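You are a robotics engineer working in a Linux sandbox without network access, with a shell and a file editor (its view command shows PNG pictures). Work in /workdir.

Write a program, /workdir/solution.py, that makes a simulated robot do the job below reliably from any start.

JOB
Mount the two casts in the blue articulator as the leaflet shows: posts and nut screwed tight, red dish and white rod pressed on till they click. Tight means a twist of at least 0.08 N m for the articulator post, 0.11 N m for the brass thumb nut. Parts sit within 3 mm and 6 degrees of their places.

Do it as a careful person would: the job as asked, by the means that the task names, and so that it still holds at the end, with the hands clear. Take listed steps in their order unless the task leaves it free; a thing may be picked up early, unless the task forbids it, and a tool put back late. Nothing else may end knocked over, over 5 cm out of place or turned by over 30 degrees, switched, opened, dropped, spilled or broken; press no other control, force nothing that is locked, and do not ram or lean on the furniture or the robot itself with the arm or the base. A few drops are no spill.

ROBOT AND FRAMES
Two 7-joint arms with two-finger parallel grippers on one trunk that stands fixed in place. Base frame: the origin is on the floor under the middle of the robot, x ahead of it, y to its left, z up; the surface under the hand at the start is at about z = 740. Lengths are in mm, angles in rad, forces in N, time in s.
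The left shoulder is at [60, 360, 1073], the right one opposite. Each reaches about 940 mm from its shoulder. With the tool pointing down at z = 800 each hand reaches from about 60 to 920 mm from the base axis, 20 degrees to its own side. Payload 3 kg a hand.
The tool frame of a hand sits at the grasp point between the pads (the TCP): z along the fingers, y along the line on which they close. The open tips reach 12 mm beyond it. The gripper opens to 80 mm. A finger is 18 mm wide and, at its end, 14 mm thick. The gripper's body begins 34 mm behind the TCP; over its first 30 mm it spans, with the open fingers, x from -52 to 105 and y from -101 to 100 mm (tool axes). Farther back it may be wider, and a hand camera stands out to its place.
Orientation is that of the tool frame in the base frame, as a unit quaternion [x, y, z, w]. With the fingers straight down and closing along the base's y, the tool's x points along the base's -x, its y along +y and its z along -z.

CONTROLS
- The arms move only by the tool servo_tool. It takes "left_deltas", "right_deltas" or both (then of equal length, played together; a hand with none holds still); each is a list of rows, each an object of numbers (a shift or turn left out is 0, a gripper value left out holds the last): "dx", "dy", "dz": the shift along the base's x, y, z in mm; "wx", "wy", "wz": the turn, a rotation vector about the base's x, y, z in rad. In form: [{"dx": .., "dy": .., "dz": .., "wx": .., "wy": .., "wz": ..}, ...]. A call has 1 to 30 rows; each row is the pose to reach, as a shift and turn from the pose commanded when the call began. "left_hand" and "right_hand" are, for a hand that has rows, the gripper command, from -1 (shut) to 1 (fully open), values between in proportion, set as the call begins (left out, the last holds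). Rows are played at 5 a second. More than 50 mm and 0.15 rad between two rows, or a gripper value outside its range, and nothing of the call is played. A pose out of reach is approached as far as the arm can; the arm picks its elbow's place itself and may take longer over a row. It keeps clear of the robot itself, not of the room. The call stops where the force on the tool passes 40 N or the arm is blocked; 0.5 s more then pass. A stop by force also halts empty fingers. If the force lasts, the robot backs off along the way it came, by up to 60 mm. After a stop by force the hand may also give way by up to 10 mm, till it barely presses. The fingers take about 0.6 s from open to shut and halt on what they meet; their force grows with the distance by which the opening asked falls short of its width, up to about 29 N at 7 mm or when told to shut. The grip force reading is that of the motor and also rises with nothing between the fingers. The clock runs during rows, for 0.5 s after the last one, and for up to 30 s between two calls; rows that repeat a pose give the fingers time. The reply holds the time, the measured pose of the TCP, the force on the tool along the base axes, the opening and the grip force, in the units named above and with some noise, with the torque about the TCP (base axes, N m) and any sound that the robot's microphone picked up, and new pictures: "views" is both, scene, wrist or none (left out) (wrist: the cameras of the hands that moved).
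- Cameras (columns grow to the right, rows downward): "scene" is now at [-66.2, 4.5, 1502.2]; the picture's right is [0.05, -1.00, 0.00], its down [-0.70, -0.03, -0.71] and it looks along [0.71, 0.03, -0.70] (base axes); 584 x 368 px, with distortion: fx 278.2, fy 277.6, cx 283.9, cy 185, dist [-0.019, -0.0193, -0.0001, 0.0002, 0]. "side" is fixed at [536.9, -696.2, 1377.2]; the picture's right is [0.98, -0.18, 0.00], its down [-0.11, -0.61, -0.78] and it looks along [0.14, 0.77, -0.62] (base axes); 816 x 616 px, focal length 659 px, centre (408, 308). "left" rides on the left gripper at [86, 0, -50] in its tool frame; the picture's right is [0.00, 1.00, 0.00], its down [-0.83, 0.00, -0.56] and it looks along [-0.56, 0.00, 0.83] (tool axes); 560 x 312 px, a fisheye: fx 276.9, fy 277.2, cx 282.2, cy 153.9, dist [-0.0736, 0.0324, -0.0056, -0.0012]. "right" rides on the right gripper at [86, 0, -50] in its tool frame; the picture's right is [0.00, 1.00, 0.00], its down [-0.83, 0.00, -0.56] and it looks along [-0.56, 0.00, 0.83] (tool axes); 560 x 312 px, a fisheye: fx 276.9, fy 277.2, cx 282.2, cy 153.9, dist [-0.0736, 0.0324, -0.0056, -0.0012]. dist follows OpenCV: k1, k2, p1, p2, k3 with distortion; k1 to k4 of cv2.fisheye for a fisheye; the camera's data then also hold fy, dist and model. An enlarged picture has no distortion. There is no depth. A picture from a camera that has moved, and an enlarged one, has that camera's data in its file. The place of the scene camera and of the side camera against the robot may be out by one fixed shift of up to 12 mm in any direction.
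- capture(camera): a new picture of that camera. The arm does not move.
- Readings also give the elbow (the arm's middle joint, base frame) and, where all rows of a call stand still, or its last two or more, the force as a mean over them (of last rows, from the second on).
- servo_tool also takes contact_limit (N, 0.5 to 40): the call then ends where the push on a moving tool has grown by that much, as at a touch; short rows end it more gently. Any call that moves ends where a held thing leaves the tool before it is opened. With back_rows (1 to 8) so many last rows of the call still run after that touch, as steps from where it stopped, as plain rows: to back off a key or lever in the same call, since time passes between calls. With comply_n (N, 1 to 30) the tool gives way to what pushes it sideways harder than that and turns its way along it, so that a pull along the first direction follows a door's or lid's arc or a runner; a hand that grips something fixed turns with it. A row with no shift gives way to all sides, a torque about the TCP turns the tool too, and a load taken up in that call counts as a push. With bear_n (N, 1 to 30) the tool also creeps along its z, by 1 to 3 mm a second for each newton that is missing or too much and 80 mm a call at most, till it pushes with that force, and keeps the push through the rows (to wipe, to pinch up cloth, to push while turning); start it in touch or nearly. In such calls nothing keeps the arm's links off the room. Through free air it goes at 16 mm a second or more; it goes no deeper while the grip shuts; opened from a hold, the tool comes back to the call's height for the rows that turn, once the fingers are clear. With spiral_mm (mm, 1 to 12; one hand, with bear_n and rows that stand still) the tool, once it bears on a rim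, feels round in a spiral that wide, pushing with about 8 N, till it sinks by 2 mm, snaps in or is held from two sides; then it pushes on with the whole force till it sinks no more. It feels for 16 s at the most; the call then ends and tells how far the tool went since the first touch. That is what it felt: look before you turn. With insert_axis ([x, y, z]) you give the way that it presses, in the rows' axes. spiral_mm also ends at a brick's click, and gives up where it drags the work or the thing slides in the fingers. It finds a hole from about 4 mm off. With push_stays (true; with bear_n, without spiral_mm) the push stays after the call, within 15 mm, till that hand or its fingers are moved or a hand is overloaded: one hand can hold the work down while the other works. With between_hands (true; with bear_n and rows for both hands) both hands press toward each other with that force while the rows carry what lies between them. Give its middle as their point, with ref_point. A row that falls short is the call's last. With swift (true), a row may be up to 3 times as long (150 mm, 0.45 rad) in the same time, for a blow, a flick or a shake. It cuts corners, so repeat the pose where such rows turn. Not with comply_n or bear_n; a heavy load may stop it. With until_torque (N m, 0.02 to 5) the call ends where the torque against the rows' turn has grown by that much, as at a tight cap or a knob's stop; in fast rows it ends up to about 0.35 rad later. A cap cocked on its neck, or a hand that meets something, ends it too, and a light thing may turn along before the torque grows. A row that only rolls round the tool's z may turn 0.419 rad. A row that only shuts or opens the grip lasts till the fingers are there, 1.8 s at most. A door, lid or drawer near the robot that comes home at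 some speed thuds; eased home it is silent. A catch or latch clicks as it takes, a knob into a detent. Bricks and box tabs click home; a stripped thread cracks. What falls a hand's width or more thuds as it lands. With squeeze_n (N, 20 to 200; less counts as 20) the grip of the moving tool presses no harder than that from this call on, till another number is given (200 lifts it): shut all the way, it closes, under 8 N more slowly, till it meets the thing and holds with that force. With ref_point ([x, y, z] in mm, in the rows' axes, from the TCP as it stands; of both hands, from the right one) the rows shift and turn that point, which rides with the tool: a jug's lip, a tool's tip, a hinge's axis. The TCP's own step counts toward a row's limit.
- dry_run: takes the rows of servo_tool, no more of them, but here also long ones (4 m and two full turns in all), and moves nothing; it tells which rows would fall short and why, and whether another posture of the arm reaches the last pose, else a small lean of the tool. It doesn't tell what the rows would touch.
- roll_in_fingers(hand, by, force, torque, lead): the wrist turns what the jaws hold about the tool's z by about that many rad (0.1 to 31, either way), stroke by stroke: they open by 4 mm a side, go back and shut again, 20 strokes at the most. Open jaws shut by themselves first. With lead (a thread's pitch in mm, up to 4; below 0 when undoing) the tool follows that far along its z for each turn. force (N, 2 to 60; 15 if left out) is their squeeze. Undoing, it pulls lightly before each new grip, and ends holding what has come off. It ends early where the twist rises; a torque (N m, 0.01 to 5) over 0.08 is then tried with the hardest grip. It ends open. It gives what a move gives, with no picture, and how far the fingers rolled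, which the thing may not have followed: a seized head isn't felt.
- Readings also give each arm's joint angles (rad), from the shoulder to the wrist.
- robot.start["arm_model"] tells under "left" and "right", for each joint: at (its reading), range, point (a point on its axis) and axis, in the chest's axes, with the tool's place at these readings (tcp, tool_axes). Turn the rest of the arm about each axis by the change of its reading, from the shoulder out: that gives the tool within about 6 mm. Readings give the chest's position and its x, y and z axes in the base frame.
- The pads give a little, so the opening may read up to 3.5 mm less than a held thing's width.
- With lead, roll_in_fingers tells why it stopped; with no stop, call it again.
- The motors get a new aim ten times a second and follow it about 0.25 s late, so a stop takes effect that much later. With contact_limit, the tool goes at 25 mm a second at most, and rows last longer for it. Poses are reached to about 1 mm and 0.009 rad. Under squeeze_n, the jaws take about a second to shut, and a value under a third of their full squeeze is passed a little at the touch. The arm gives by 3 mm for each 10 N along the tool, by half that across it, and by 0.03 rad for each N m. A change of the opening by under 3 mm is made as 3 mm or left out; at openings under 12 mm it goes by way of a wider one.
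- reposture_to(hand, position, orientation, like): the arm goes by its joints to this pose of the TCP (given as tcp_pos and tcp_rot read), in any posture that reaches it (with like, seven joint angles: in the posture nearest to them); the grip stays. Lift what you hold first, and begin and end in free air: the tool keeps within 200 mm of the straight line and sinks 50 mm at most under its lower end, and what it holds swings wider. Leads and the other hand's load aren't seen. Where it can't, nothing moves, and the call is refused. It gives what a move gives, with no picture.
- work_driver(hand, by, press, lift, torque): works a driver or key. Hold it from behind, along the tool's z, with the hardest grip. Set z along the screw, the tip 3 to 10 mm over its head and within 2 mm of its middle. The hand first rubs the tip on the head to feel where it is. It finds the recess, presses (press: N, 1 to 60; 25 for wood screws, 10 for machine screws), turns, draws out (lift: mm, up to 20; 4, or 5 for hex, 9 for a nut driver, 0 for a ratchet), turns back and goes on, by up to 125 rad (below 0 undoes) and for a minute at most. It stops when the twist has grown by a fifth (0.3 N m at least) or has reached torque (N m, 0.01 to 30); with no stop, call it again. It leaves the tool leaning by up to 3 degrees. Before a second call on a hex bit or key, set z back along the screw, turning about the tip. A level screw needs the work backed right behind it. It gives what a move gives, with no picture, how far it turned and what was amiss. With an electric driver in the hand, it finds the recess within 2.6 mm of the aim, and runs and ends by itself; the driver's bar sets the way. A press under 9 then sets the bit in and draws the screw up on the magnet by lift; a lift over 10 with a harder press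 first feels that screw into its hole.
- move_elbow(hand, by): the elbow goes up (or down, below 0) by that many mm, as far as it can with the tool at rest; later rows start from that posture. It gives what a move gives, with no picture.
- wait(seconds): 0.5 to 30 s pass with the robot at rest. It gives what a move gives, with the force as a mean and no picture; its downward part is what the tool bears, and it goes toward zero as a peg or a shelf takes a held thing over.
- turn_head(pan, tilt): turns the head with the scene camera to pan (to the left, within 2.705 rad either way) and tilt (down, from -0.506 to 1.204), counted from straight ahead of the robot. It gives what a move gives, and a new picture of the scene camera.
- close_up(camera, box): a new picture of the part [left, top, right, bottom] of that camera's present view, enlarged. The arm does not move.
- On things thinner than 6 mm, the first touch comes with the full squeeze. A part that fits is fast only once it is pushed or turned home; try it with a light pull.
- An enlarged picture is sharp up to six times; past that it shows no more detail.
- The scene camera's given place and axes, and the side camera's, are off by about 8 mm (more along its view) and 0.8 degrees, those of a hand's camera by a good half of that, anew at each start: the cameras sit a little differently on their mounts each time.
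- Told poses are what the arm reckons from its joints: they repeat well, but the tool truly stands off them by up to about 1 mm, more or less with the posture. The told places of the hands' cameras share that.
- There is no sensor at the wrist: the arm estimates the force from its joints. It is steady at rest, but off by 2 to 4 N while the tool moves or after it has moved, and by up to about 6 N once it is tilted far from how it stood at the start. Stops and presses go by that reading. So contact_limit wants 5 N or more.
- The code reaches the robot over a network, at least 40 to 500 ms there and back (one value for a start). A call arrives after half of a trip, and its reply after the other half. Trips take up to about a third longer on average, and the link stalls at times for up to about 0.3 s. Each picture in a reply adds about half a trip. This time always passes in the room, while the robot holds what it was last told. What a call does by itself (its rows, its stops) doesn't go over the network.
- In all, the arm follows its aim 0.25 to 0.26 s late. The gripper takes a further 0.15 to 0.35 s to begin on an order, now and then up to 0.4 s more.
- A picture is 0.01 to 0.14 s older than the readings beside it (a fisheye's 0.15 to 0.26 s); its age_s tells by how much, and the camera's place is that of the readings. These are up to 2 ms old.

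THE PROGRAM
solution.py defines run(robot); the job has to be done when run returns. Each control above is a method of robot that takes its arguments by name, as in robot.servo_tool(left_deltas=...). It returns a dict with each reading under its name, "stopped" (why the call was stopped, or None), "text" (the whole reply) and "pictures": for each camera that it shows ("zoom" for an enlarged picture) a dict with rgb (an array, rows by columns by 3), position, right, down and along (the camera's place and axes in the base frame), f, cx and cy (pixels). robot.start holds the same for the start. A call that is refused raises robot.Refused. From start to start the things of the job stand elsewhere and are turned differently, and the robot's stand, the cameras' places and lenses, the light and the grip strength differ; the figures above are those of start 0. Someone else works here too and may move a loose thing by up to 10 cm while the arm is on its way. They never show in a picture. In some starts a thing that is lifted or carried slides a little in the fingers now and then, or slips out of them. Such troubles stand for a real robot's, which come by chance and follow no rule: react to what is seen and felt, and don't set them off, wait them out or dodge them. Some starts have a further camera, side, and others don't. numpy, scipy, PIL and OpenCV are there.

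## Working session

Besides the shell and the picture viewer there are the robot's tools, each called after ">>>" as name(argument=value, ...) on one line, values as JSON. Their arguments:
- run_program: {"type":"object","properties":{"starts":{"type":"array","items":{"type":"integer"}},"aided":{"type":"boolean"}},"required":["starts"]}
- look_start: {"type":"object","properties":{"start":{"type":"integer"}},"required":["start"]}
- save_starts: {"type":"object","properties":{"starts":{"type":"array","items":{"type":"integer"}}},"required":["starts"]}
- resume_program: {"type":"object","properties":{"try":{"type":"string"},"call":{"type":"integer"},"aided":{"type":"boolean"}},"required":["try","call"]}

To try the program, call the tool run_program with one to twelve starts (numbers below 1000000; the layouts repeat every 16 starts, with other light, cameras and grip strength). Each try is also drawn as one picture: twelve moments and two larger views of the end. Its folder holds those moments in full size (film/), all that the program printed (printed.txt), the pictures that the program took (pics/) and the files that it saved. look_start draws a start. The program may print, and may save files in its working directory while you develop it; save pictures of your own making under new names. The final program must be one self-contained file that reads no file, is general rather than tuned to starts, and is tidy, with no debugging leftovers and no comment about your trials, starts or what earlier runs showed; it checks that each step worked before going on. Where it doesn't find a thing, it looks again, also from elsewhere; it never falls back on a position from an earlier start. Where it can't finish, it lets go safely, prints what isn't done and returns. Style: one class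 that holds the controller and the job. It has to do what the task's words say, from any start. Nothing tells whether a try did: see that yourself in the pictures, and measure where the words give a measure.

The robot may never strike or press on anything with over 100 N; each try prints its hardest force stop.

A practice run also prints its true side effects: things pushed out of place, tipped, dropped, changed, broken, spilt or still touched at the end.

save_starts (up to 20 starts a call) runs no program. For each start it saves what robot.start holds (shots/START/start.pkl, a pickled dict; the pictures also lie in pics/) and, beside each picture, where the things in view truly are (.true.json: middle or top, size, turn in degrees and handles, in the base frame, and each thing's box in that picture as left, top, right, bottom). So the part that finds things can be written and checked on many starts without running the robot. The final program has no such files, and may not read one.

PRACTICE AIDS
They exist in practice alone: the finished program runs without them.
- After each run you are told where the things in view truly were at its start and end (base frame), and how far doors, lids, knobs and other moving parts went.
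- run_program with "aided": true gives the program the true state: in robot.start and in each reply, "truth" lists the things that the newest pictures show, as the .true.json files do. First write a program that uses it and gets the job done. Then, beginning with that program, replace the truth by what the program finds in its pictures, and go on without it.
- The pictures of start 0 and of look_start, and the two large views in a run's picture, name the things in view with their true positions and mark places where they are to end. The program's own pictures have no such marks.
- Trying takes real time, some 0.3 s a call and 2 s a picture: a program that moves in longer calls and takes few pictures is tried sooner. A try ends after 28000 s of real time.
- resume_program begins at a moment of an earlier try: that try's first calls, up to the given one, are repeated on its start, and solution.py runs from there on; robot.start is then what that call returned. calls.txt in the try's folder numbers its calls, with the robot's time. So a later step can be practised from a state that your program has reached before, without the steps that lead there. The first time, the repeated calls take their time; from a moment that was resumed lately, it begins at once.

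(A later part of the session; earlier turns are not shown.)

```bash
cd /workdir && wc -l src/*.py && ls runs
```

```text
   96 src/arm.py
  197 src/find.py
  226 src/geo.py
   18 src/head.py
  675 src/job.py
  151 src/parts.py
  297 src/plan.py
  213 src/sight.py
 1873 total
009_start11
011_start0
011_start1
011_start10
011_start12
011_start13
011_start14
011_start15
011_start2
011_start4
011_start5
011_start7
011_start8
012_start9
013_start11
014_start11
015_start2
015_start3
015_start7
015_start9
016_start0
016_start1
016_start11
016_start6
```

```bash
cd /workdir && cat src/job.py
```

```text
# ---------------------------------------------------------------- the controller and the job

ROW_KEYS = ("dx", "dy", "dz", "wx", "wy", "wz")
SURVEY_ORDER = ("bow", "orange plate", "bite record", "dish", "lower cast", "upper cast", "black plate", "nut",
                "post", "post", "guide pin", "rod", "cast board")
SEEN = 0.24
ATTEMPTS = 6


class Setback(Exception):
    """Something went otherwise than planned, and the step has to be begun anew."""


def thing(kind, where):
    return Record(kind=kind, pose=where, step=None, failed=[], lost=False)


def headroom(kind):
    return 55 if kind == "guide pin" else 32


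def raised(tool, height):
    return pose((0, 0, height)) @ tool


class Mounting:
    """Drives the two arms through the leaflet's steps."""

    def __init__(self, robot):
        self.robot = robot
        self.state = dict(robot.start)
        self.fisheyes = {hand: robot.capture(camera=hand)["pictures"][hand] for hand in SIDES}
        self.lenses = {name: Record(mount=np.eye(4), gain=np.ones(3)) for name in (*SIDES, "scene")}
        self.active = None
        self.load = None
        self.things = []
        self.mounted = {}
        self.fast = set()
        self.clicked = False
        self.setbacks = Counter()
        self.clutter = np.zeros((0, 3))
        self.area = self.wood = None
        self.assembly_views = {hand: [] for hand in SIDES}

    # ------------------------------------------------------------ what is known

    @property
    def frame(self):
        return self.mounted["frame"]

    def others(self, *left_out):
        left_out += (self.load.part,) if self.load else ()
        return [one for one in self.things if not one.lost and not any(one is other for other in left_out)]

    def world(self, *left_out):
        return surroundings(self.others(*left_out), self.clutter)

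    def scenery(self, *left_out):
        return [(MODELS[one.kind], one.pose) for one in self.others(*left_out)]

    def loose(self, kind=None):
        return [one for one in self.things if not one.step and one.kind in GRIPS and kind in (None, one.kind)]

    def seat(self, one):
        """Where a step's part belongs, going by the part that it goes on. One that settles by itself
        is drawn halfway toward the frame's line, so that the stack stays straight."""
        nominal = seats(self.frame.pose)[one.base]
        off = inv(nominal) @ self.mounted[one.base].pose
        share = 0.5 if one.depth < 6 else 1.0
        return nominal @ pose((*share * off[:2, 3], 0)) @ spin(share * heading(off)) @ one.place

    def shift(self, part, where):
        """Gives a mounted part a new pose, and takes along all that is on it."""
        moved, part.pose = where @ inv(part.pose), where
        for name, other in self.mounted.items():
            if name != "frame" and STEP_NAMED[name].base == part.step:
                self.shift(other, moved @ other.pose)

    def unmount(self, one):
        """Takes a step for undone, and all that build on it."""
        self.mounted.pop(one.name).step = None
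        self.fast.discard(one.name)
        for other in STEPS:
            if other.base == one.name and other.name in self.mounted:
                self.mounted[other.name].lost = True
                self.unmount(other)

    def undone(self):
        return [one for one in STEPS if one.name not in (self.fast if one.twist or one.click else self.mounted)]

    # ------------------------------------------------------------ moving

    def note(self, reply):
        self.state.update(reply)
        self.clicked |= any(line.startswith("heard") and "snap" in line for line in reply["text"].splitlines())
        return reply

    def tool(self, hand):
        return pose(self.state[hand + "_tcp_pos"], Rotation.from_quat(self.state[hand + "_tcp_rot"]).as_matrix())

    def opening(self, hand):
        return self.state[hand + "_gripper_width"]

    def play(self, hand, poses, **options):
        """Sends the tool through the poses. Returns why it stopped early, or None."""
        base = self.tool(hand)
        for first in range(0, len(poses), 30):
            chunk = poses[first:first + 30]
            rows = [dict(zip(ROW_KEYS, map(float, np.r_[p[:3, 3] - base[:3, 3], rotvec(p @ inv(base))]))) for p in chunk]
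            stopped = self.note(self.robot.servo_tool(**{hand + "_deltas": rows}, **options))["stopped"]
            if stopped:
                break
            base = chunk[-1]
        if self.load and (self.opening(hand) < self.load.width - 6 or "left the tool" in (stopped or "")):
            self.load.part.lost = True
            self.load.part.pose = self.tool(hand) @ self.load.held
            kind, self.load = self.load.kind, None
            raise Setback(f"the {kind} slipped out of the fingers")
        return stopped

    def glide(self, hand, *goals, pace=35, **options):
        poses = [self.tool(hand)]
        for goal in goals:
            poses += stations(hand, poses[-1], goal, pace) + [goal]
        return self.play(hand, poses[1:], **options)

    def miss(self, hand, goal):
        """How far the tool is off a pose, counting a degree as a millimetre."""
        tool = self.tool(hand)
        return max(norm(tool[:3, 3] - goal[:3, 3]), norm(rotvec(tool @ inv(goal))) / DEG)

    def travel(self, hand, goal, opening=None):
        """Moves through free air, by a way that keeps clear of all known things."""
        if self.active not in (hand, None):
            self.park(self.active)
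        self.active = hand
        joints = self.state[hand + "_joint angles"]
        if max(abs(joints[0]), abs(joints[2])) > 1.8:
            self.untangle(hand)
        options = {} if opening is None else {hand + "_hand": float(opening / 40 - 1)}
        stops = route(self.world(), hand, self.tool(hand), goal, max(self.opening(hand), opening or 0), self.load)
        stopped = self.glide(hand, *stops, pace=25 if self.load else 38, **options)
        if not stopped and self.miss(hand, goal) > 2:
            stopped = self.glide(hand, goal)
        if stopped or self.miss(hand, goal) > 4:
            self.untangle(hand)
            raise Setback(f"the {hand} arm didn't get there ({stopped or 'out of reach'})")

    def untangle(self, hand):
        """Rises, and takes an easy posture there."""
        tool = self.tool(hand)
        self.glide(hand, raised(tool, max(TABLE + 300 - tool[2, 3], 0)))
        self.reposture(hand, within_reach(hand, pose((max(tool[0, 3], 620), tool[1, 3], TABLE + 330)) @ DOWN))

    def reposture(self, hand, tool):
        turn = Rotation.from_matrix(tool[:3, :3]).as_quat()
        self.note(self.robot.reposture_to(hand=hand, position=tool[:3, 3].tolist(), orientation=turn.tolist(), like=EASY_JOINTS))

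    def park(self, hand):
        self.travel(hand, parking(hand))
        self.active = None

    def creep(self, hand, goal, limit=7.0):
        """Moves straight and ever more slowly to a pose, and stops at a touch. Returns how far it stayed short."""
        start = self.tool(hand)
        length = norm(goal[:3, 3] - start[:3, 3])
        left = [0.0, 0.0]
        while left[0] < length:
            left.insert(0, left[0] + np.clip(0.25 * left[0], 1.3, 5))
        turn = rotvec(start @ inv(goal))
        way = [nudge(goal, np.r_[start[:3, 3] - goal[:3, 3], turn] * rest / max(length, 1e-3)) for rest in left[1:]]
        self.play(hand, way, contact_limit=limit)
        return float((goal[:3, 3] - self.tool(hand)[:3, 3]) @ unit(goal[:3, 3] - start[:3, 3]))

    def set_fingers(self, hand, width):
        self.play(hand, [self.tool(hand)], **{hand + "_hand": float(np.clip(width / 40 - 1, -1, 1))})

    # ------------------------------------------------------------ looking

    def shoot(self, hand, point, radius):
        """An enlarged picture of what lies within a radius of a point."""
        lens = self.lenses[hand]
        local = carry(inv(self.tool(hand) @ CAMERA @ lens.mount), point)
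        half = np.clip(radius * norm(local) / local[2] ** 2, 0.17, 0.75)
        box = fisheye_box(self.fisheyes[hand], local[:2] / local[2], half)
        view = make_view(self.robot.close_up(camera=hand, box=box)["pictures"]["zoom"], lens, self.opening(hand))
        view.carried = [(MODELS[self.load.kind], self.tool(hand) @ self.load.held)] if self.load else []
        return view

    def look(self, hand, part, radius, earlier=(), toward=None, slope=30):
        """Takes a picture of a part from a free place that sees it well, and otherwise than the earlier views."""
        here = self.tool(hand) if self.active == hand else parking(hand)
        tool = plan_look(hand, part, radius, earlier, [here, here if toward is None else toward], slope,
                         self.world(), self.scenery(part), self.load)
        if tool is None:
            raise Setback(f"found no place to look at the {part.kind} from")
        self.travel(hand, tool)
        return self.shoot(hand, carry(part.pose, MODELS[part.kind].middle), radius)

    def nearer_hand(self, part):
        return min(SIDES, key=lambda hand: norm(part.pose[:3, 3] - shoulder(hand)) - 60 * (hand == self.active))

    def find_frame(self):
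        """The frame's rough place, from the head's camera."""
        area = np.array([(300, -700), (1200, 700)])
        for pan, tilt in ((0, 0.78), (0.5, 0.78), (-0.5, 0.78), (0, 1.0)):
            height, width = self.note(self.robot.turn_head(pan=pan, tilt=tilt))["pictures"]["scene"]["rgb"].shape[:2]
            box = [int(v) for v in (0.25 * width, 0.25 * height, 0.75 * width, 0.75 * height)]
            view = make_view(self.robot.close_up(camera="scene", box=box)["pictures"]["zoom"], self.lenses["scene"])
            found = find("frame", [view], area, [])
            if found and found.score > 0.15:
                return found.pose
        raise Setback("the blue frame isn't in sight")

    def sweep(self, hand, middle):
        """Pictures from above of one side of the table."""
        views = []
        for aside in (420, 290, 160, 30):
            point = np.array([middle[0] - 50, middle[1] + aside * SIDES[hand], TABLE])
            self.travel(hand, within_reach(hand, vantage(point, 340, 0, 10)))
            views.append(self.shoot(hand, point, 225))
        return views

    def survey(self):
        """Finds the frame, calibrates the hand cameras on it, and finds the other things."""
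        for hand in SIDES:
            self.reposture(hand, parking(hand))
        where = self.find_frame()
        views = []
        for hand in SIDES:
            fingers = []
            for width in (30, 80):
                self.set_fingers(hand, width)
                fingers.append(self.shoot(hand, self.tool(hand)[:3, 3], width / 2 + 18))
            self.lenses[hand].gain = white_balance(fingers[-1])
            above = self.sweep(hand, where[:3, 3])
            found = find("frame", above, square(where[:3, 3], 150), [])
            if not found or found.score < 0.1:
                raise Setback("the blue frame isn't where it seemed to be")
            around = []
            for azimuth, slope in ((25, 35), (-35, 50), (-70, 20), (-130, 25)):
                point = found.pose[:3, 3] + 15 * UP
                self.travel(hand, within_reach(hand, vantage(point, 300, azimuth * SIDES[hand], slope)))
                around.append(self.shoot(hand, point, 135))
            where, score = calibrate(self.lenses[hand], found.pose, around + above[2:], fingers)
            if score < 0.35:
                raise Setback(f"the {hand} camera couldn't be calibrated")
            views += above + around[:2]
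        self.take_stock(where, views)

    def take_stock(self, frame, views):
        self.things = [thing("frame", pose((*frame[:2, 3], TABLE)) @ spin(heading(frame)))]
        self.things[0].step, self.mounted["frame"] = "frame", self.things[0]
        self.area = np.array([frame[:2, 3] - (300, 600), frame[:2, 3] + (260, 600)])
        for kind in SURVEY_ORDER:
            found = find_any_way(kind, views, self.area + [(20, 80), (-60, -80)], self.scenery())
            if kind in BOARDS and (not found or found.score < 0.1):
                continue
            self.things.append(thing(kind, found.pose if found else frame))
            self.things[-1].lost = kind not in BOARDS and (not found or found.score < SEEN)
        pin = self.loose("guide pin")[0]
        if not pin.lost and lean(pin.pose) < 10:
            starts = [pose((*pin.pose[:2, 3], TABLE + 8)) @ spin(yaw) @ inv(pose(PIN_HOLDER)) for yaw in range(0, 360, 6)]
            self.things.append(thing("parts board", best_fit("parts board", starts, views, self.scenery()).pose))
        self.wood, covered = bare_table(views, self.area)
        self.clutter = clutter_points(covered & ~footprints(self.others(), self.area, covered.shape, 12), self.area)
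        self.wood |= footprints([self.frame], self.area, covered.shape, 10)
        world = self.world()
        for part in self.loose():
            part.pose = settled(part.kind, part.pose, world)

    def measure(self, part, views, leeway=None):
        """Fits a loose part anew to views of its place. Says whether it is there, also in the last of them."""
        scenery, model = self.scenery(part), MODELS[part.kind]
        fits = [judged(part.kind, part.pose, views, scenery, (6, 4, 2.5, 1.5), leeway_of(5, 4, 8, 10)),
                find(part.kind, views, square(carry(part.pose, model.middle), model.radius + 20), scenery)]
        best = max(filter(None, fits), key=lambda one: one.score)
        last = judged(part.kind, best.pose, views[-1:], scenery, (1.5,), leeway_of(1, 1, 1, 1))
        if best.score < SEEN or last.score < 0.55 * best.score:
            return False
        part.pose = settled(part.kind, best.pose, self.world(part))
        return True

    def search(self, part):
        """Looks for a part that isn't where it was: first around that place, then all over the table."""
        part.lost = True
        middle = carry(part.pose, MODELS[part.kind].middle)
        around = thing("dish", pose((*middle[:2], TABLE + 10)))
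        hand, views = self.nearer_hand(around), []
        for _ in range(3):
            views.append(self.look(hand, around, 190, views, slope=15))
        found = find_any_way(part.kind, views, square(middle, 210), self.scenery())
        if not found or found.score < SEEN:
            for hand in SIDES:
                views += self.sweep(hand, self.area.mean(0))
            found = find_any_way(part.kind, views, self.area, self.scenery())
        if not found or found.score < SEEN - 0.04:
            raise Setback(f"the {part.kind} isn't in sight")
        part.pose, part.lost = settled(part.kind, found.pose, self.world()), False

    def follow_frame(self, views):
        """Fits the frame anew and takes all that is on it along. Returns how far it moved, or None if it isn't there."""
        scenery = self.scenery(self.frame)
        found = judged("frame", self.frame.pose, views, scenery, (8, 4, 2, 1.5), leeway_of(8, 0.7, 0.1, 5))
< truncated lines 305-394 >
...G, DEG, DEG], pivot)
        for turn in (0, 14, -14, 28, -28):
            if turn == 0 or score < 0.3:
                slid, better = fit(model, pivot @ pitch(turn) @ inv(pivot) @ tool @ load.held, [view], (),
                                   (9, 6, 4, 2.5, 1.5, 1), np.r_[4, 0.7, 4, 1.5 * DEG, 8 * DEG, 2 * DEG], pivot)
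                if better > 1.12 * score + 0.02:
                    where, score = slid, better
        if score > 0.15:
            load.held = inv(tool) @ where
        view.carried = [(model, tool @ load.held)]

    def let_go(self):
        """Opens the fingers a little and backs off along them."""
        load, hand = self.load, self.load.hand
        load.part.pose, self.load = self.tool(hand) @ load.held, None
        self.set_fingers(hand, min(load.width + 10, 80))
        self.glide(hand, self.tool(hand) @ pose((0, 0, -STAND_OFF)), pace=9)

    def set_down(self, rest):
        """Puts the held part down on the table or a board."""
        hand = self.load.hand
        model, height = MODELS[self.load.kind], headroom(self.load.kind)
        self.travel(hand, raised(rest @ inv(self.load.held), height))
        self.weigh_up(self.shoot(hand, carry(self.tool(hand) @ self.load.held, model.middle), model.radius + 15))
        self.glide(hand, raised(rest @ inv(self.load.held), height - 6), pace=8)
        self.creep(hand, raised(rest @ inv(self.load.held), -2.5), 5.5)
        self.let_go()

    def spots_for(self, part, world, *ghosts):
        room = flat_room(self.wood, self.area, self.others() + list(ghosts))
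        return free_spots(room, self.area, world, norm(MODELS[part.kind].high[:2] - MODELS[part.kind].low[:2]) / 2 + 10)

    def relay(self, part, one):
        """Moves a part to a free spot from which it can be taken well to its seat."""
        later = self.rehearsal(one, part)
        after = surroundings(self.others(part) + [ghost for ghost in later if ghost.step], self.clutter)
        first = plan_relay(part, seats(self.frame.pose)[one.name], self.world(), after, surroundings(later, self.clutter),
                           self.spots_for(part, after, *later))
        if not first:
            return False
        rests = alike(part.kind, first.goal)
        plan = self.reach_for(lambda _=None, hand=first.hand, near=None: first if near is None else plan_carry(
            part, rests, self.world(), self.world(part), (hand,), near=near))
        self.take(plan)
        self.lift(plan.hand)
        self.set_down(plan.goal)
        return True

    def rehearsal(self, one, part):
        """The other things as they will stand when it is a step's turn."""
        places, things = seats(self.frame.pose), self.others(part)
        for earlier in STEPS[:STEPS.index(one)]:
            if earlier.name not in self.mounted:
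                taken = next((other for other in things if other.kind == earlier.kind and not other.step), None)
                ghost = thing(earlier.kind, places[earlier.name])
                ghost.step = earlier.name
                things = [other for other in things if other is not taken] + [ghost]
        return things

    # ------------------------------------------------------------ the steps

    def draw_frame_near(self):
        """Slides the frame toward the robot by its front peg, till the screws are within reach from above."""
        room = ndimage.binary_erosion(self.wood, iterations=6) & ~footprints(self.others(self.frame), self.area, self.wood.shape, 5)
        def free(points):
            cells = np.rint((points[:, :2] - self.area[0]) / GRID).astype(int)
            return room[tuple(np.clip(cells[:, ::-1], 0, np.array(room.shape) - 1).T)]
        distance = plan_pull(self.frame.pose, self.world(self.frame), free)
        if distance < 15:
            return
        def planner(_=None, hand=None, near=None):
            return plan_carry(self.frame, [self.frame.pose @ pose((-distance, 0, 0))], self.world(), self.world(self.frame),
                              (hand,) if hand else tuple(SIDES), near=near)
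        plan = self.reach_for(planner)
        self.take(plan)
        self.glide(plan.hand, pose(plan.goal[:3, 3] - self.frame.pose[:3, 3]) @ self.tool(plan.hand), pace=5)
        self.let_go()
        self.view_assembly(plan.hand, self.frame)

    def plan_step(self, one, part=None, hand=None, near=None):
        plans = [plan_carry(each, alike(one.kind, self.seat(one)), self.world(), self.world(each),
                            (hand,) if hand else tuple(SIDES), near=near) for each in ([part] if part else self.loose(one.kind))]
        return min(filter(None, plans), key=lambda plan: plan.cost, default=None)

    def aim(self, one, plan):
        """Hovers over the seat, and measures both it and the held part. Returns the tool pose that seats it."""
        hand, model, base = plan.hand, MODELS[one.kind], self.mounted[one.base]
        turn = spin(heading(inv(self.seat(one)) @ plan.goal))
        for attempt in range(3):
            goal = self.seat(one) @ turn @ inv(self.load.held)
            self.travel(hand, raised(goal, one.depth + HOVER))
            bottom, top = self.seat(one)[:3, 3] + one.depth * UP, self.tool(hand)[:3, 3]
            view = self.shoot(hand, (bottom + top) / 2, max(model.radius, norm(top - bottom) / 2, 50) + 25)
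            self.weigh_up(view)
            moved = self.follow_frame([view])
            if attempt == 0 and (moved or 0) > 3:
                self.view_assembly(hand, base)
                continue
            views = self.assembly_views[hand] + [view]
            self.follow_frame(views)
            if base is not self.frame:
                self.refit(base, views)
            better = self.seat(one) @ turn @ inv(self.load.held)
            if norm(better[:3, 3] - goal[:3, 3]) < 6 and norm(rotvec(better @ inv(goal))) < 4 * DEG:
                return better
            if not np.isfinite(strain(hand, better) + hazard(self.world(), hand, raised(better, 1), self.load.width + 9)):
                raise Setback(f"the {one.name} has turned too far in the fingers")
        raise Setback(f"couldn't line the {one.name} up with its place")

    def insert(self, one, hand, goal):
        """Lowers the held part into its seat, feeling for it if it stops on the rim. Says whether it has engaged."""
        def height():
            return self.tool(hand)[2, 3] - goal[2, 3]
        hover = raised(goal, one.depth + HOVER / 2)
        for _ in range(2):
            if self.miss(hand, hover) > 0.4:
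                self.glide(hand, hover, pace=8)
        self.assembly_views = {side: [] for side in SIDES}
        first = max(one.proud - 20, 0) - 2
        self.creep(hand, raised(goal, first), 6)
        for _ in range(2):
            if height() > one.proud:
                self.play(hand, [self.tool(hand)] * 3, bear_n=8, spiral_mm=3.5, insert_axis=[0, 0, -1])
                self.creep(hand, raised(self.tool(hand), min(first - height(), -1)), 5.5)
        if 0 < first and height() <= one.proud:
            self.creep(hand, raised(self.tool(hand), -1 - height()), 5.5)
        return height() <= one.proud

    def push(self, hand, depth, force):
        """Presses straight down till it holds firm."""
        start = self.tool(hand)
        self.play(hand, [raised(start, -z) for z in np.linspace(0, depth + force / 3, 21)[1:]], contact_limit=force)
        self.glide(hand, raised(self.tool(hand), 3), pace=2)

    def place(self, one):
        """Takes a step's part and puts it on its seat."""
        for part in self.loose(one.kind):
            if part.lost:
                self.search(part)
        plan = self.plan_step(one)
        if not plan and any(self.relay(part, one) for part in self.loose(one.kind)):
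            plan = self.plan_step(one)
        if plan and not self.assembly_views[plan.hand]:
            if one.base == "frame":
                self.view_assembly(plan.hand, self.frame)
            else:
                self.check(STEP_NAMED[one.base], plan.hand)
        plan = self.reach_for(lambda part=None, hand=None, near=None: plan if near is None else self.plan_step(one, part, hand, near))
        self.take(plan)
        self.lift(plan.hand)
        self.clicked = False
        for _ in range(3):
            goal = self.aim(one, plan)
            if self.insert(one, plan.hand, goal) or one.depth < 6:
                break
            self.glide(plan.hand, raised(goal, one.depth + HOVER), pace=6)
            self.view_assembly(plan.hand, self.mounted[one.base])
        else:
            raise Setback(f"the {one.name} didn't go on")
        if one.click and not self.clicked:
            self.push(plan.hand, self.tool(plan.hand)[2, 3] - goal[2, 3], 29)
        if one.click and self.clicked:
            self.fast.add(one.name)
        self.let_go()
        if one.depth > 30:
            plan.part.pose = self.seat(one)
        plan.part.step, self.mounted[one.name] = one.name, plan.part
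        self.check(one, plan.hand, [self.shoot(plan.hand, carry(plan.part.pose, MODELS[one.kind].middle), 110)])

    def check(self, one, hand, views=()):
        """Looks whether a step's part sits in its place, and again if in doubt. Returns how high over it."""
        part, middle = self.mounted[one.name], MODELS[one.kind].middle * UP
        highest = one.proud if (one.twist or one.click) and one.name not in self.fast else 2.8
        for count in (2, 4):
            views = self.view_assembly(hand, part, views, count)
            if one.base == "bow":
                self.refit(self.mounted["bow"], views)
            found = max((judged(part.kind, start, views, self.scenery(part), (5, 3, 2, 1.5), leeway_of(4, 3, 4, 6))
                         for start in (part.pose, self.seat(one))), key=lambda fitted: fitted.score)
            off = inv(self.seat(one)) @ found.pose
            askew = wrap(heading(off), PERIOD[one.kind]) if PERIOD[one.kind] else 0
            if (found.score > 0.15 and norm((carry(off, middle) - middle)[:2]) < 2.9 and off[2, 3] < highest
                    and lean(off) < 5.5 and abs(askew) < 5):
                part.pose = found.pose @ spin(askew - heading(off))
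                return off[2, 3]
        part.pose, part.lost = found.pose, found.score < SEEN
        self.unmount(one)
        raise Setback(f"the {one.name} doesn't sit in its place")

    def screw(self, one):
        """Turns a step's part down from straight above till it is tight."""
        part = self.mounted[one.name]
        hand = plan_screwing(one.kind, self.seat(one), self.world(part))[1]
        if not self.assembly_views[hand]:
            self.check(one, hand)
        height, width = SCREW_GRIP[one.kind]
        seat = self.seat(one)[:3, 3]
        middle = carry(part.pose, MODELS[one.kind].middle)
        tool = upright_tool(hand, np.r_[(seat + middle)[:2] / 2, seat[2] + height + np.clip(part.pose[2, 3] - seat[2], 0, 6)])
        self.travel(hand, raised(tool, STAND_OFF), width + 12)
        self.assembly_views = {side: [] for side in SIDES}
        tight = 0
        if self.creep(hand, tool) < 3:
            if self.miss(hand, tool) > 0.5:
                self.glide(hand, tool)
            for _ in range(7):
                reply = self.note(self.robot.roll_in_fingers(hand=hand, by=25, force=20, torque=one.twist, lead=1))
                tight += "rose to the torque" in reply["text"]
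                if tight == 2 or reply["stopped"] and "rose to the torque" not in reply["text"]:
                    break
        self.set_fingers(hand, width + 12)
        self.glide(hand, raised(self.tool(hand), STAND_OFF), pace=9)
        if self.check(one, hand) > 2.5 or tight < 2:
            raise Setback(f"the {one.name} isn't tight")
        self.fast.add(one.name)

    def press(self, one):
        """Presses a step's part home with the tips of the shut fingers."""
        part = self.mounted[one.name]
        top = carry(part.pose, (0, 0, MODELS[one.kind].high[2])) + 12 * UP
        world = nearby(self.world(part), top, 200)
        _, hand, roll = min((float(strain(hand, upright_tool(hand, top, roll))) + hazard(world, hand, upright_tool(hand, top, roll), 0),
                             hand, roll) for hand in SIDES for roll in range(-120, 121, 30))
        tool = upright_tool(hand, top, roll)
        self.travel(hand, raised(tool, 20), 0)
        self.assembly_views = {side: [] for side in SIDES}
        self.clicked = False
        for force in (24, 32):
            if not self.clicked:
                self.creep(hand, raised(tool, -7))
                self.push(hand, max(part.pose[2, 3] - self.seat(one)[2, 3], 0), force)
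                self.glide(hand, raised(tool, 6), pace=4)
        self.glide(hand, raised(tool, STAND_OFF), pace=9)
        if self.check(one, hand) > 1.2 and not self.clicked:
            raise Setback(f"the {one.name} hasn't clicked")
        self.fast.add(one.name)

    def carry_out(self, one):
        if one.name not in self.mounted:
            self.place(one)
        if one.twist and one.name not in self.fast:
            self.screw(one)
        if one.click and one.name not in self.fast:
            self.press(one)

    def free_hand(self):
        """Puts down whatever is still held: upright on a free spot, or back where it was."""
        if self.load:
            part, hand, world = self.load.part, self.load.hand, self.world()
            rests = [rest for spot in self.spots_for(part, world) for rest in resting(part.kind, spot, False)]
            def cost(rest):
                tool = rest @ inv(self.load.held)
                return (strain(hand, tool) + hazard(world, hand, tool, self.load.width + 10) + tilts(tool) / 10
                        + lean(rest) / 5 + norm(tool[:3, 3] - self.tool(hand)[:3, 3]) / 100)
            self.set_down(min([part.pose] + rests, key=cost))

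    def attempt(self, name, action):
        """Tries to do something. Says whether it came to its end."""
        try:
            self.free_hand()
            action()
            return True
        except (Setback, self.robot.Refused) as trouble:
            print(f"{name}: {trouble}")
            self.setbacks[name] += 1
            self.assembly_views = {side: [] for side in SIDES}
            return False

    def persist(self, name, action):
        return any(self.attempt(name, action) for _ in range(ATTEMPTS))

    def run(self):
        if self.persist("survey", self.survey) and self.persist("frame", self.draw_frame_near):
            while self.undone() and self.setbacks[self.undone()[0].name] < ATTEMPTS:
                one = self.undone()[0]
                self.attempt(one.name, lambda: self.carry_out(one))
        self.persist("hands", lambda: self.active and self.park(self.active))
        print("Not done: " + ", ".join(one.name for one in self.undone()) if self.undone() else "The casts are mounted.")


def run(robot):
    Mounting(robot).run()
```

```bash
cd /workdir && sed -n 300,398p src/job.py
```

```text
    def follow_frame(self, views):
        """Fits the frame anew and takes all that is on it along. Returns how far it moved, or None if it isn't there."""
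        scenery = self.scenery(self.frame)
        found = judged("frame", self.frame.pose, views, scenery, (8, 4, 2, 1.5), leeway_of(8, 0.7, 0.1, 5))
        if found.score < SEEN - 0.04:
            return None
        ends = [(-70, 0, 0), (70, 0, 0)]
        before = carry(self.frame.pose, ends)
        self.shift(self.frame, pose(found.pose[:3, 3]) @ spin(heading(found.pose)))
        return np.linalg.norm(carry(self.frame.pose, ends) - before, axis=1).max()

    def refit(self, part, views):
        """Fits a mounted part anew, close to where it was. Says whether it was seen there."""
        found = judged(part.kind, part.pose, views, self.scenery(part), (3, 2, 1.5, 1), leeway_of(1.5, 0.7, 0.5, 2))
        if found.score > 0.15:
            self.shift(part, found.pose)
        return found.score > 0.15

    def view_assembly(self, hand, part, views=(), count=2):
        """Fresh views of a mounted part, to which the frame is fitted."""
        views = list(views)
        while len(views) < count:
            views.append(self.look(hand, part, 110, views, slope=45))
        if self.follow_frame(views) is None:
            if count < 4:
                return self.view_assembly(hand, self.frame, views, 4)
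            self.find_frame_again()
        self.assembly_views[hand] = views
        return views

    def find_frame_again(self):
        before = self.frame.pose
        try:
            self.search(self.frame)
        finally:
            found, self.frame.pose, self.frame.lost = self.frame.pose, before, False
        self.shift(self.frame, found)
        raise Setback("the frame has moved")

    # ------------------------------------------------------------ handling

    def reach_for(self, planner):
        """Plans a carry, looks at the part from close by, and plans again. Ends over the part."""
        plan = planner()
        if not plan:
            raise Setback("found no way to take it")
        part, hand, model = plan.part, plan.hand, MODELS[plan.part.kind]
        views = []
        for _ in range(3):
            over = part.pose @ plan.grasp @ pose((0, plan.aside, -STAND_OFF))
            if not views:
                views.append(self.look(hand, part, model.radius + 35, [Record(eye=(over @ CAMERA)[:3, 3])], over))
            self.travel(hand, over, plan.opening)
            views.append(self.shoot(hand, carry(part.pose, model.middle), model.radius + 20))
            if not self.measure(part, views):
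                part.lost = True
                raise Setback(f"the {part.kind} isn't where it was")
            plan = planner(part, hand, self.tool(hand))
            if not plan:
                raise Setback("found no way to take it")
            if self.miss(hand, part.pose @ plan.grasp @ pose((0, plan.aside, -STAND_OFF))) < 9:
                return plan
        raise Setback(f"couldn't make out how the {part.kind} lies")

    def take(self, plan):
        """From over a part: goes down, pinches it and checks the grip."""
        hand, part = plan.hand, plan.part
        tool = part.pose @ plan.grasp @ pose((0, plan.aside, 0))
        self.glide(hand, tool @ pose((0, 0, -STAND_OFF)), **{hand + "_hand": float(plan.opening / 40 - 1)})
        short = self.creep(hand, tool)
        if short < 3.5:
            if short > 0.8:
                self.glide(hand, self.tool(hand) @ pose((0, 0, -1)))
            self.set_fingers(hand, 0)
        if short >= 3.5 or not -4.5 < self.opening(hand) - plan.width < 3.5:
            part.failed.append(tool)
            self.set_fingers(hand, plan.opening)
            self.glide(hand, tool @ pose((0, 0, -STAND_OFF)), pace=10)
            raise Setback(f"the fingers didn't get hold of the {part.kind}")
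        held = inv(self.tool(hand)) @ pose(tool[:3, 1] * plan.aside) @ part.pose
        self.load = Record(part=part, kind=part.kind, held=held, width=self.opening(hand), hand=hand)

    def lift(self, hand):
        """Draws the held part off its peg or out of its holder."""
        where = self.load.part.pose
        way = (where[:3, 2] if lean(where) < 8 else UP) * headroom(self.load.kind)
        self.glide(hand, pose(way) @ self.tool(hand), pace=7)

    def weigh_up(self, view):
        """Fits the held part to a view; it may have slid or turned between the pads."""
        load, tool = self.load, self.tool(self.load.hand)
        model, pivot = MODELS[load.kind], tool @ pose((0, 0, 2.5))
        view.carried = []
        where, score = fit(model, tool @ load.held, [view], (), (2.5, 1.5, 1), np.r_[1, 0.7, 1, DEG, DEG, DEG], pivot)
        for turn in (0, 14, -14, 28, -28):
            if turn == 0 or score < 0.3:
                slid, better = fit(model, pivot @ pitch(turn) @ inv(pivot) @ tool @ load.held, [view], (),
                                   (9, 6, 4, 2.5, 1.5, 1), np.r_[4, 0.7, 4, 1.5 * DEG, 8 * DEG, 2 * DEG], pivot)
```

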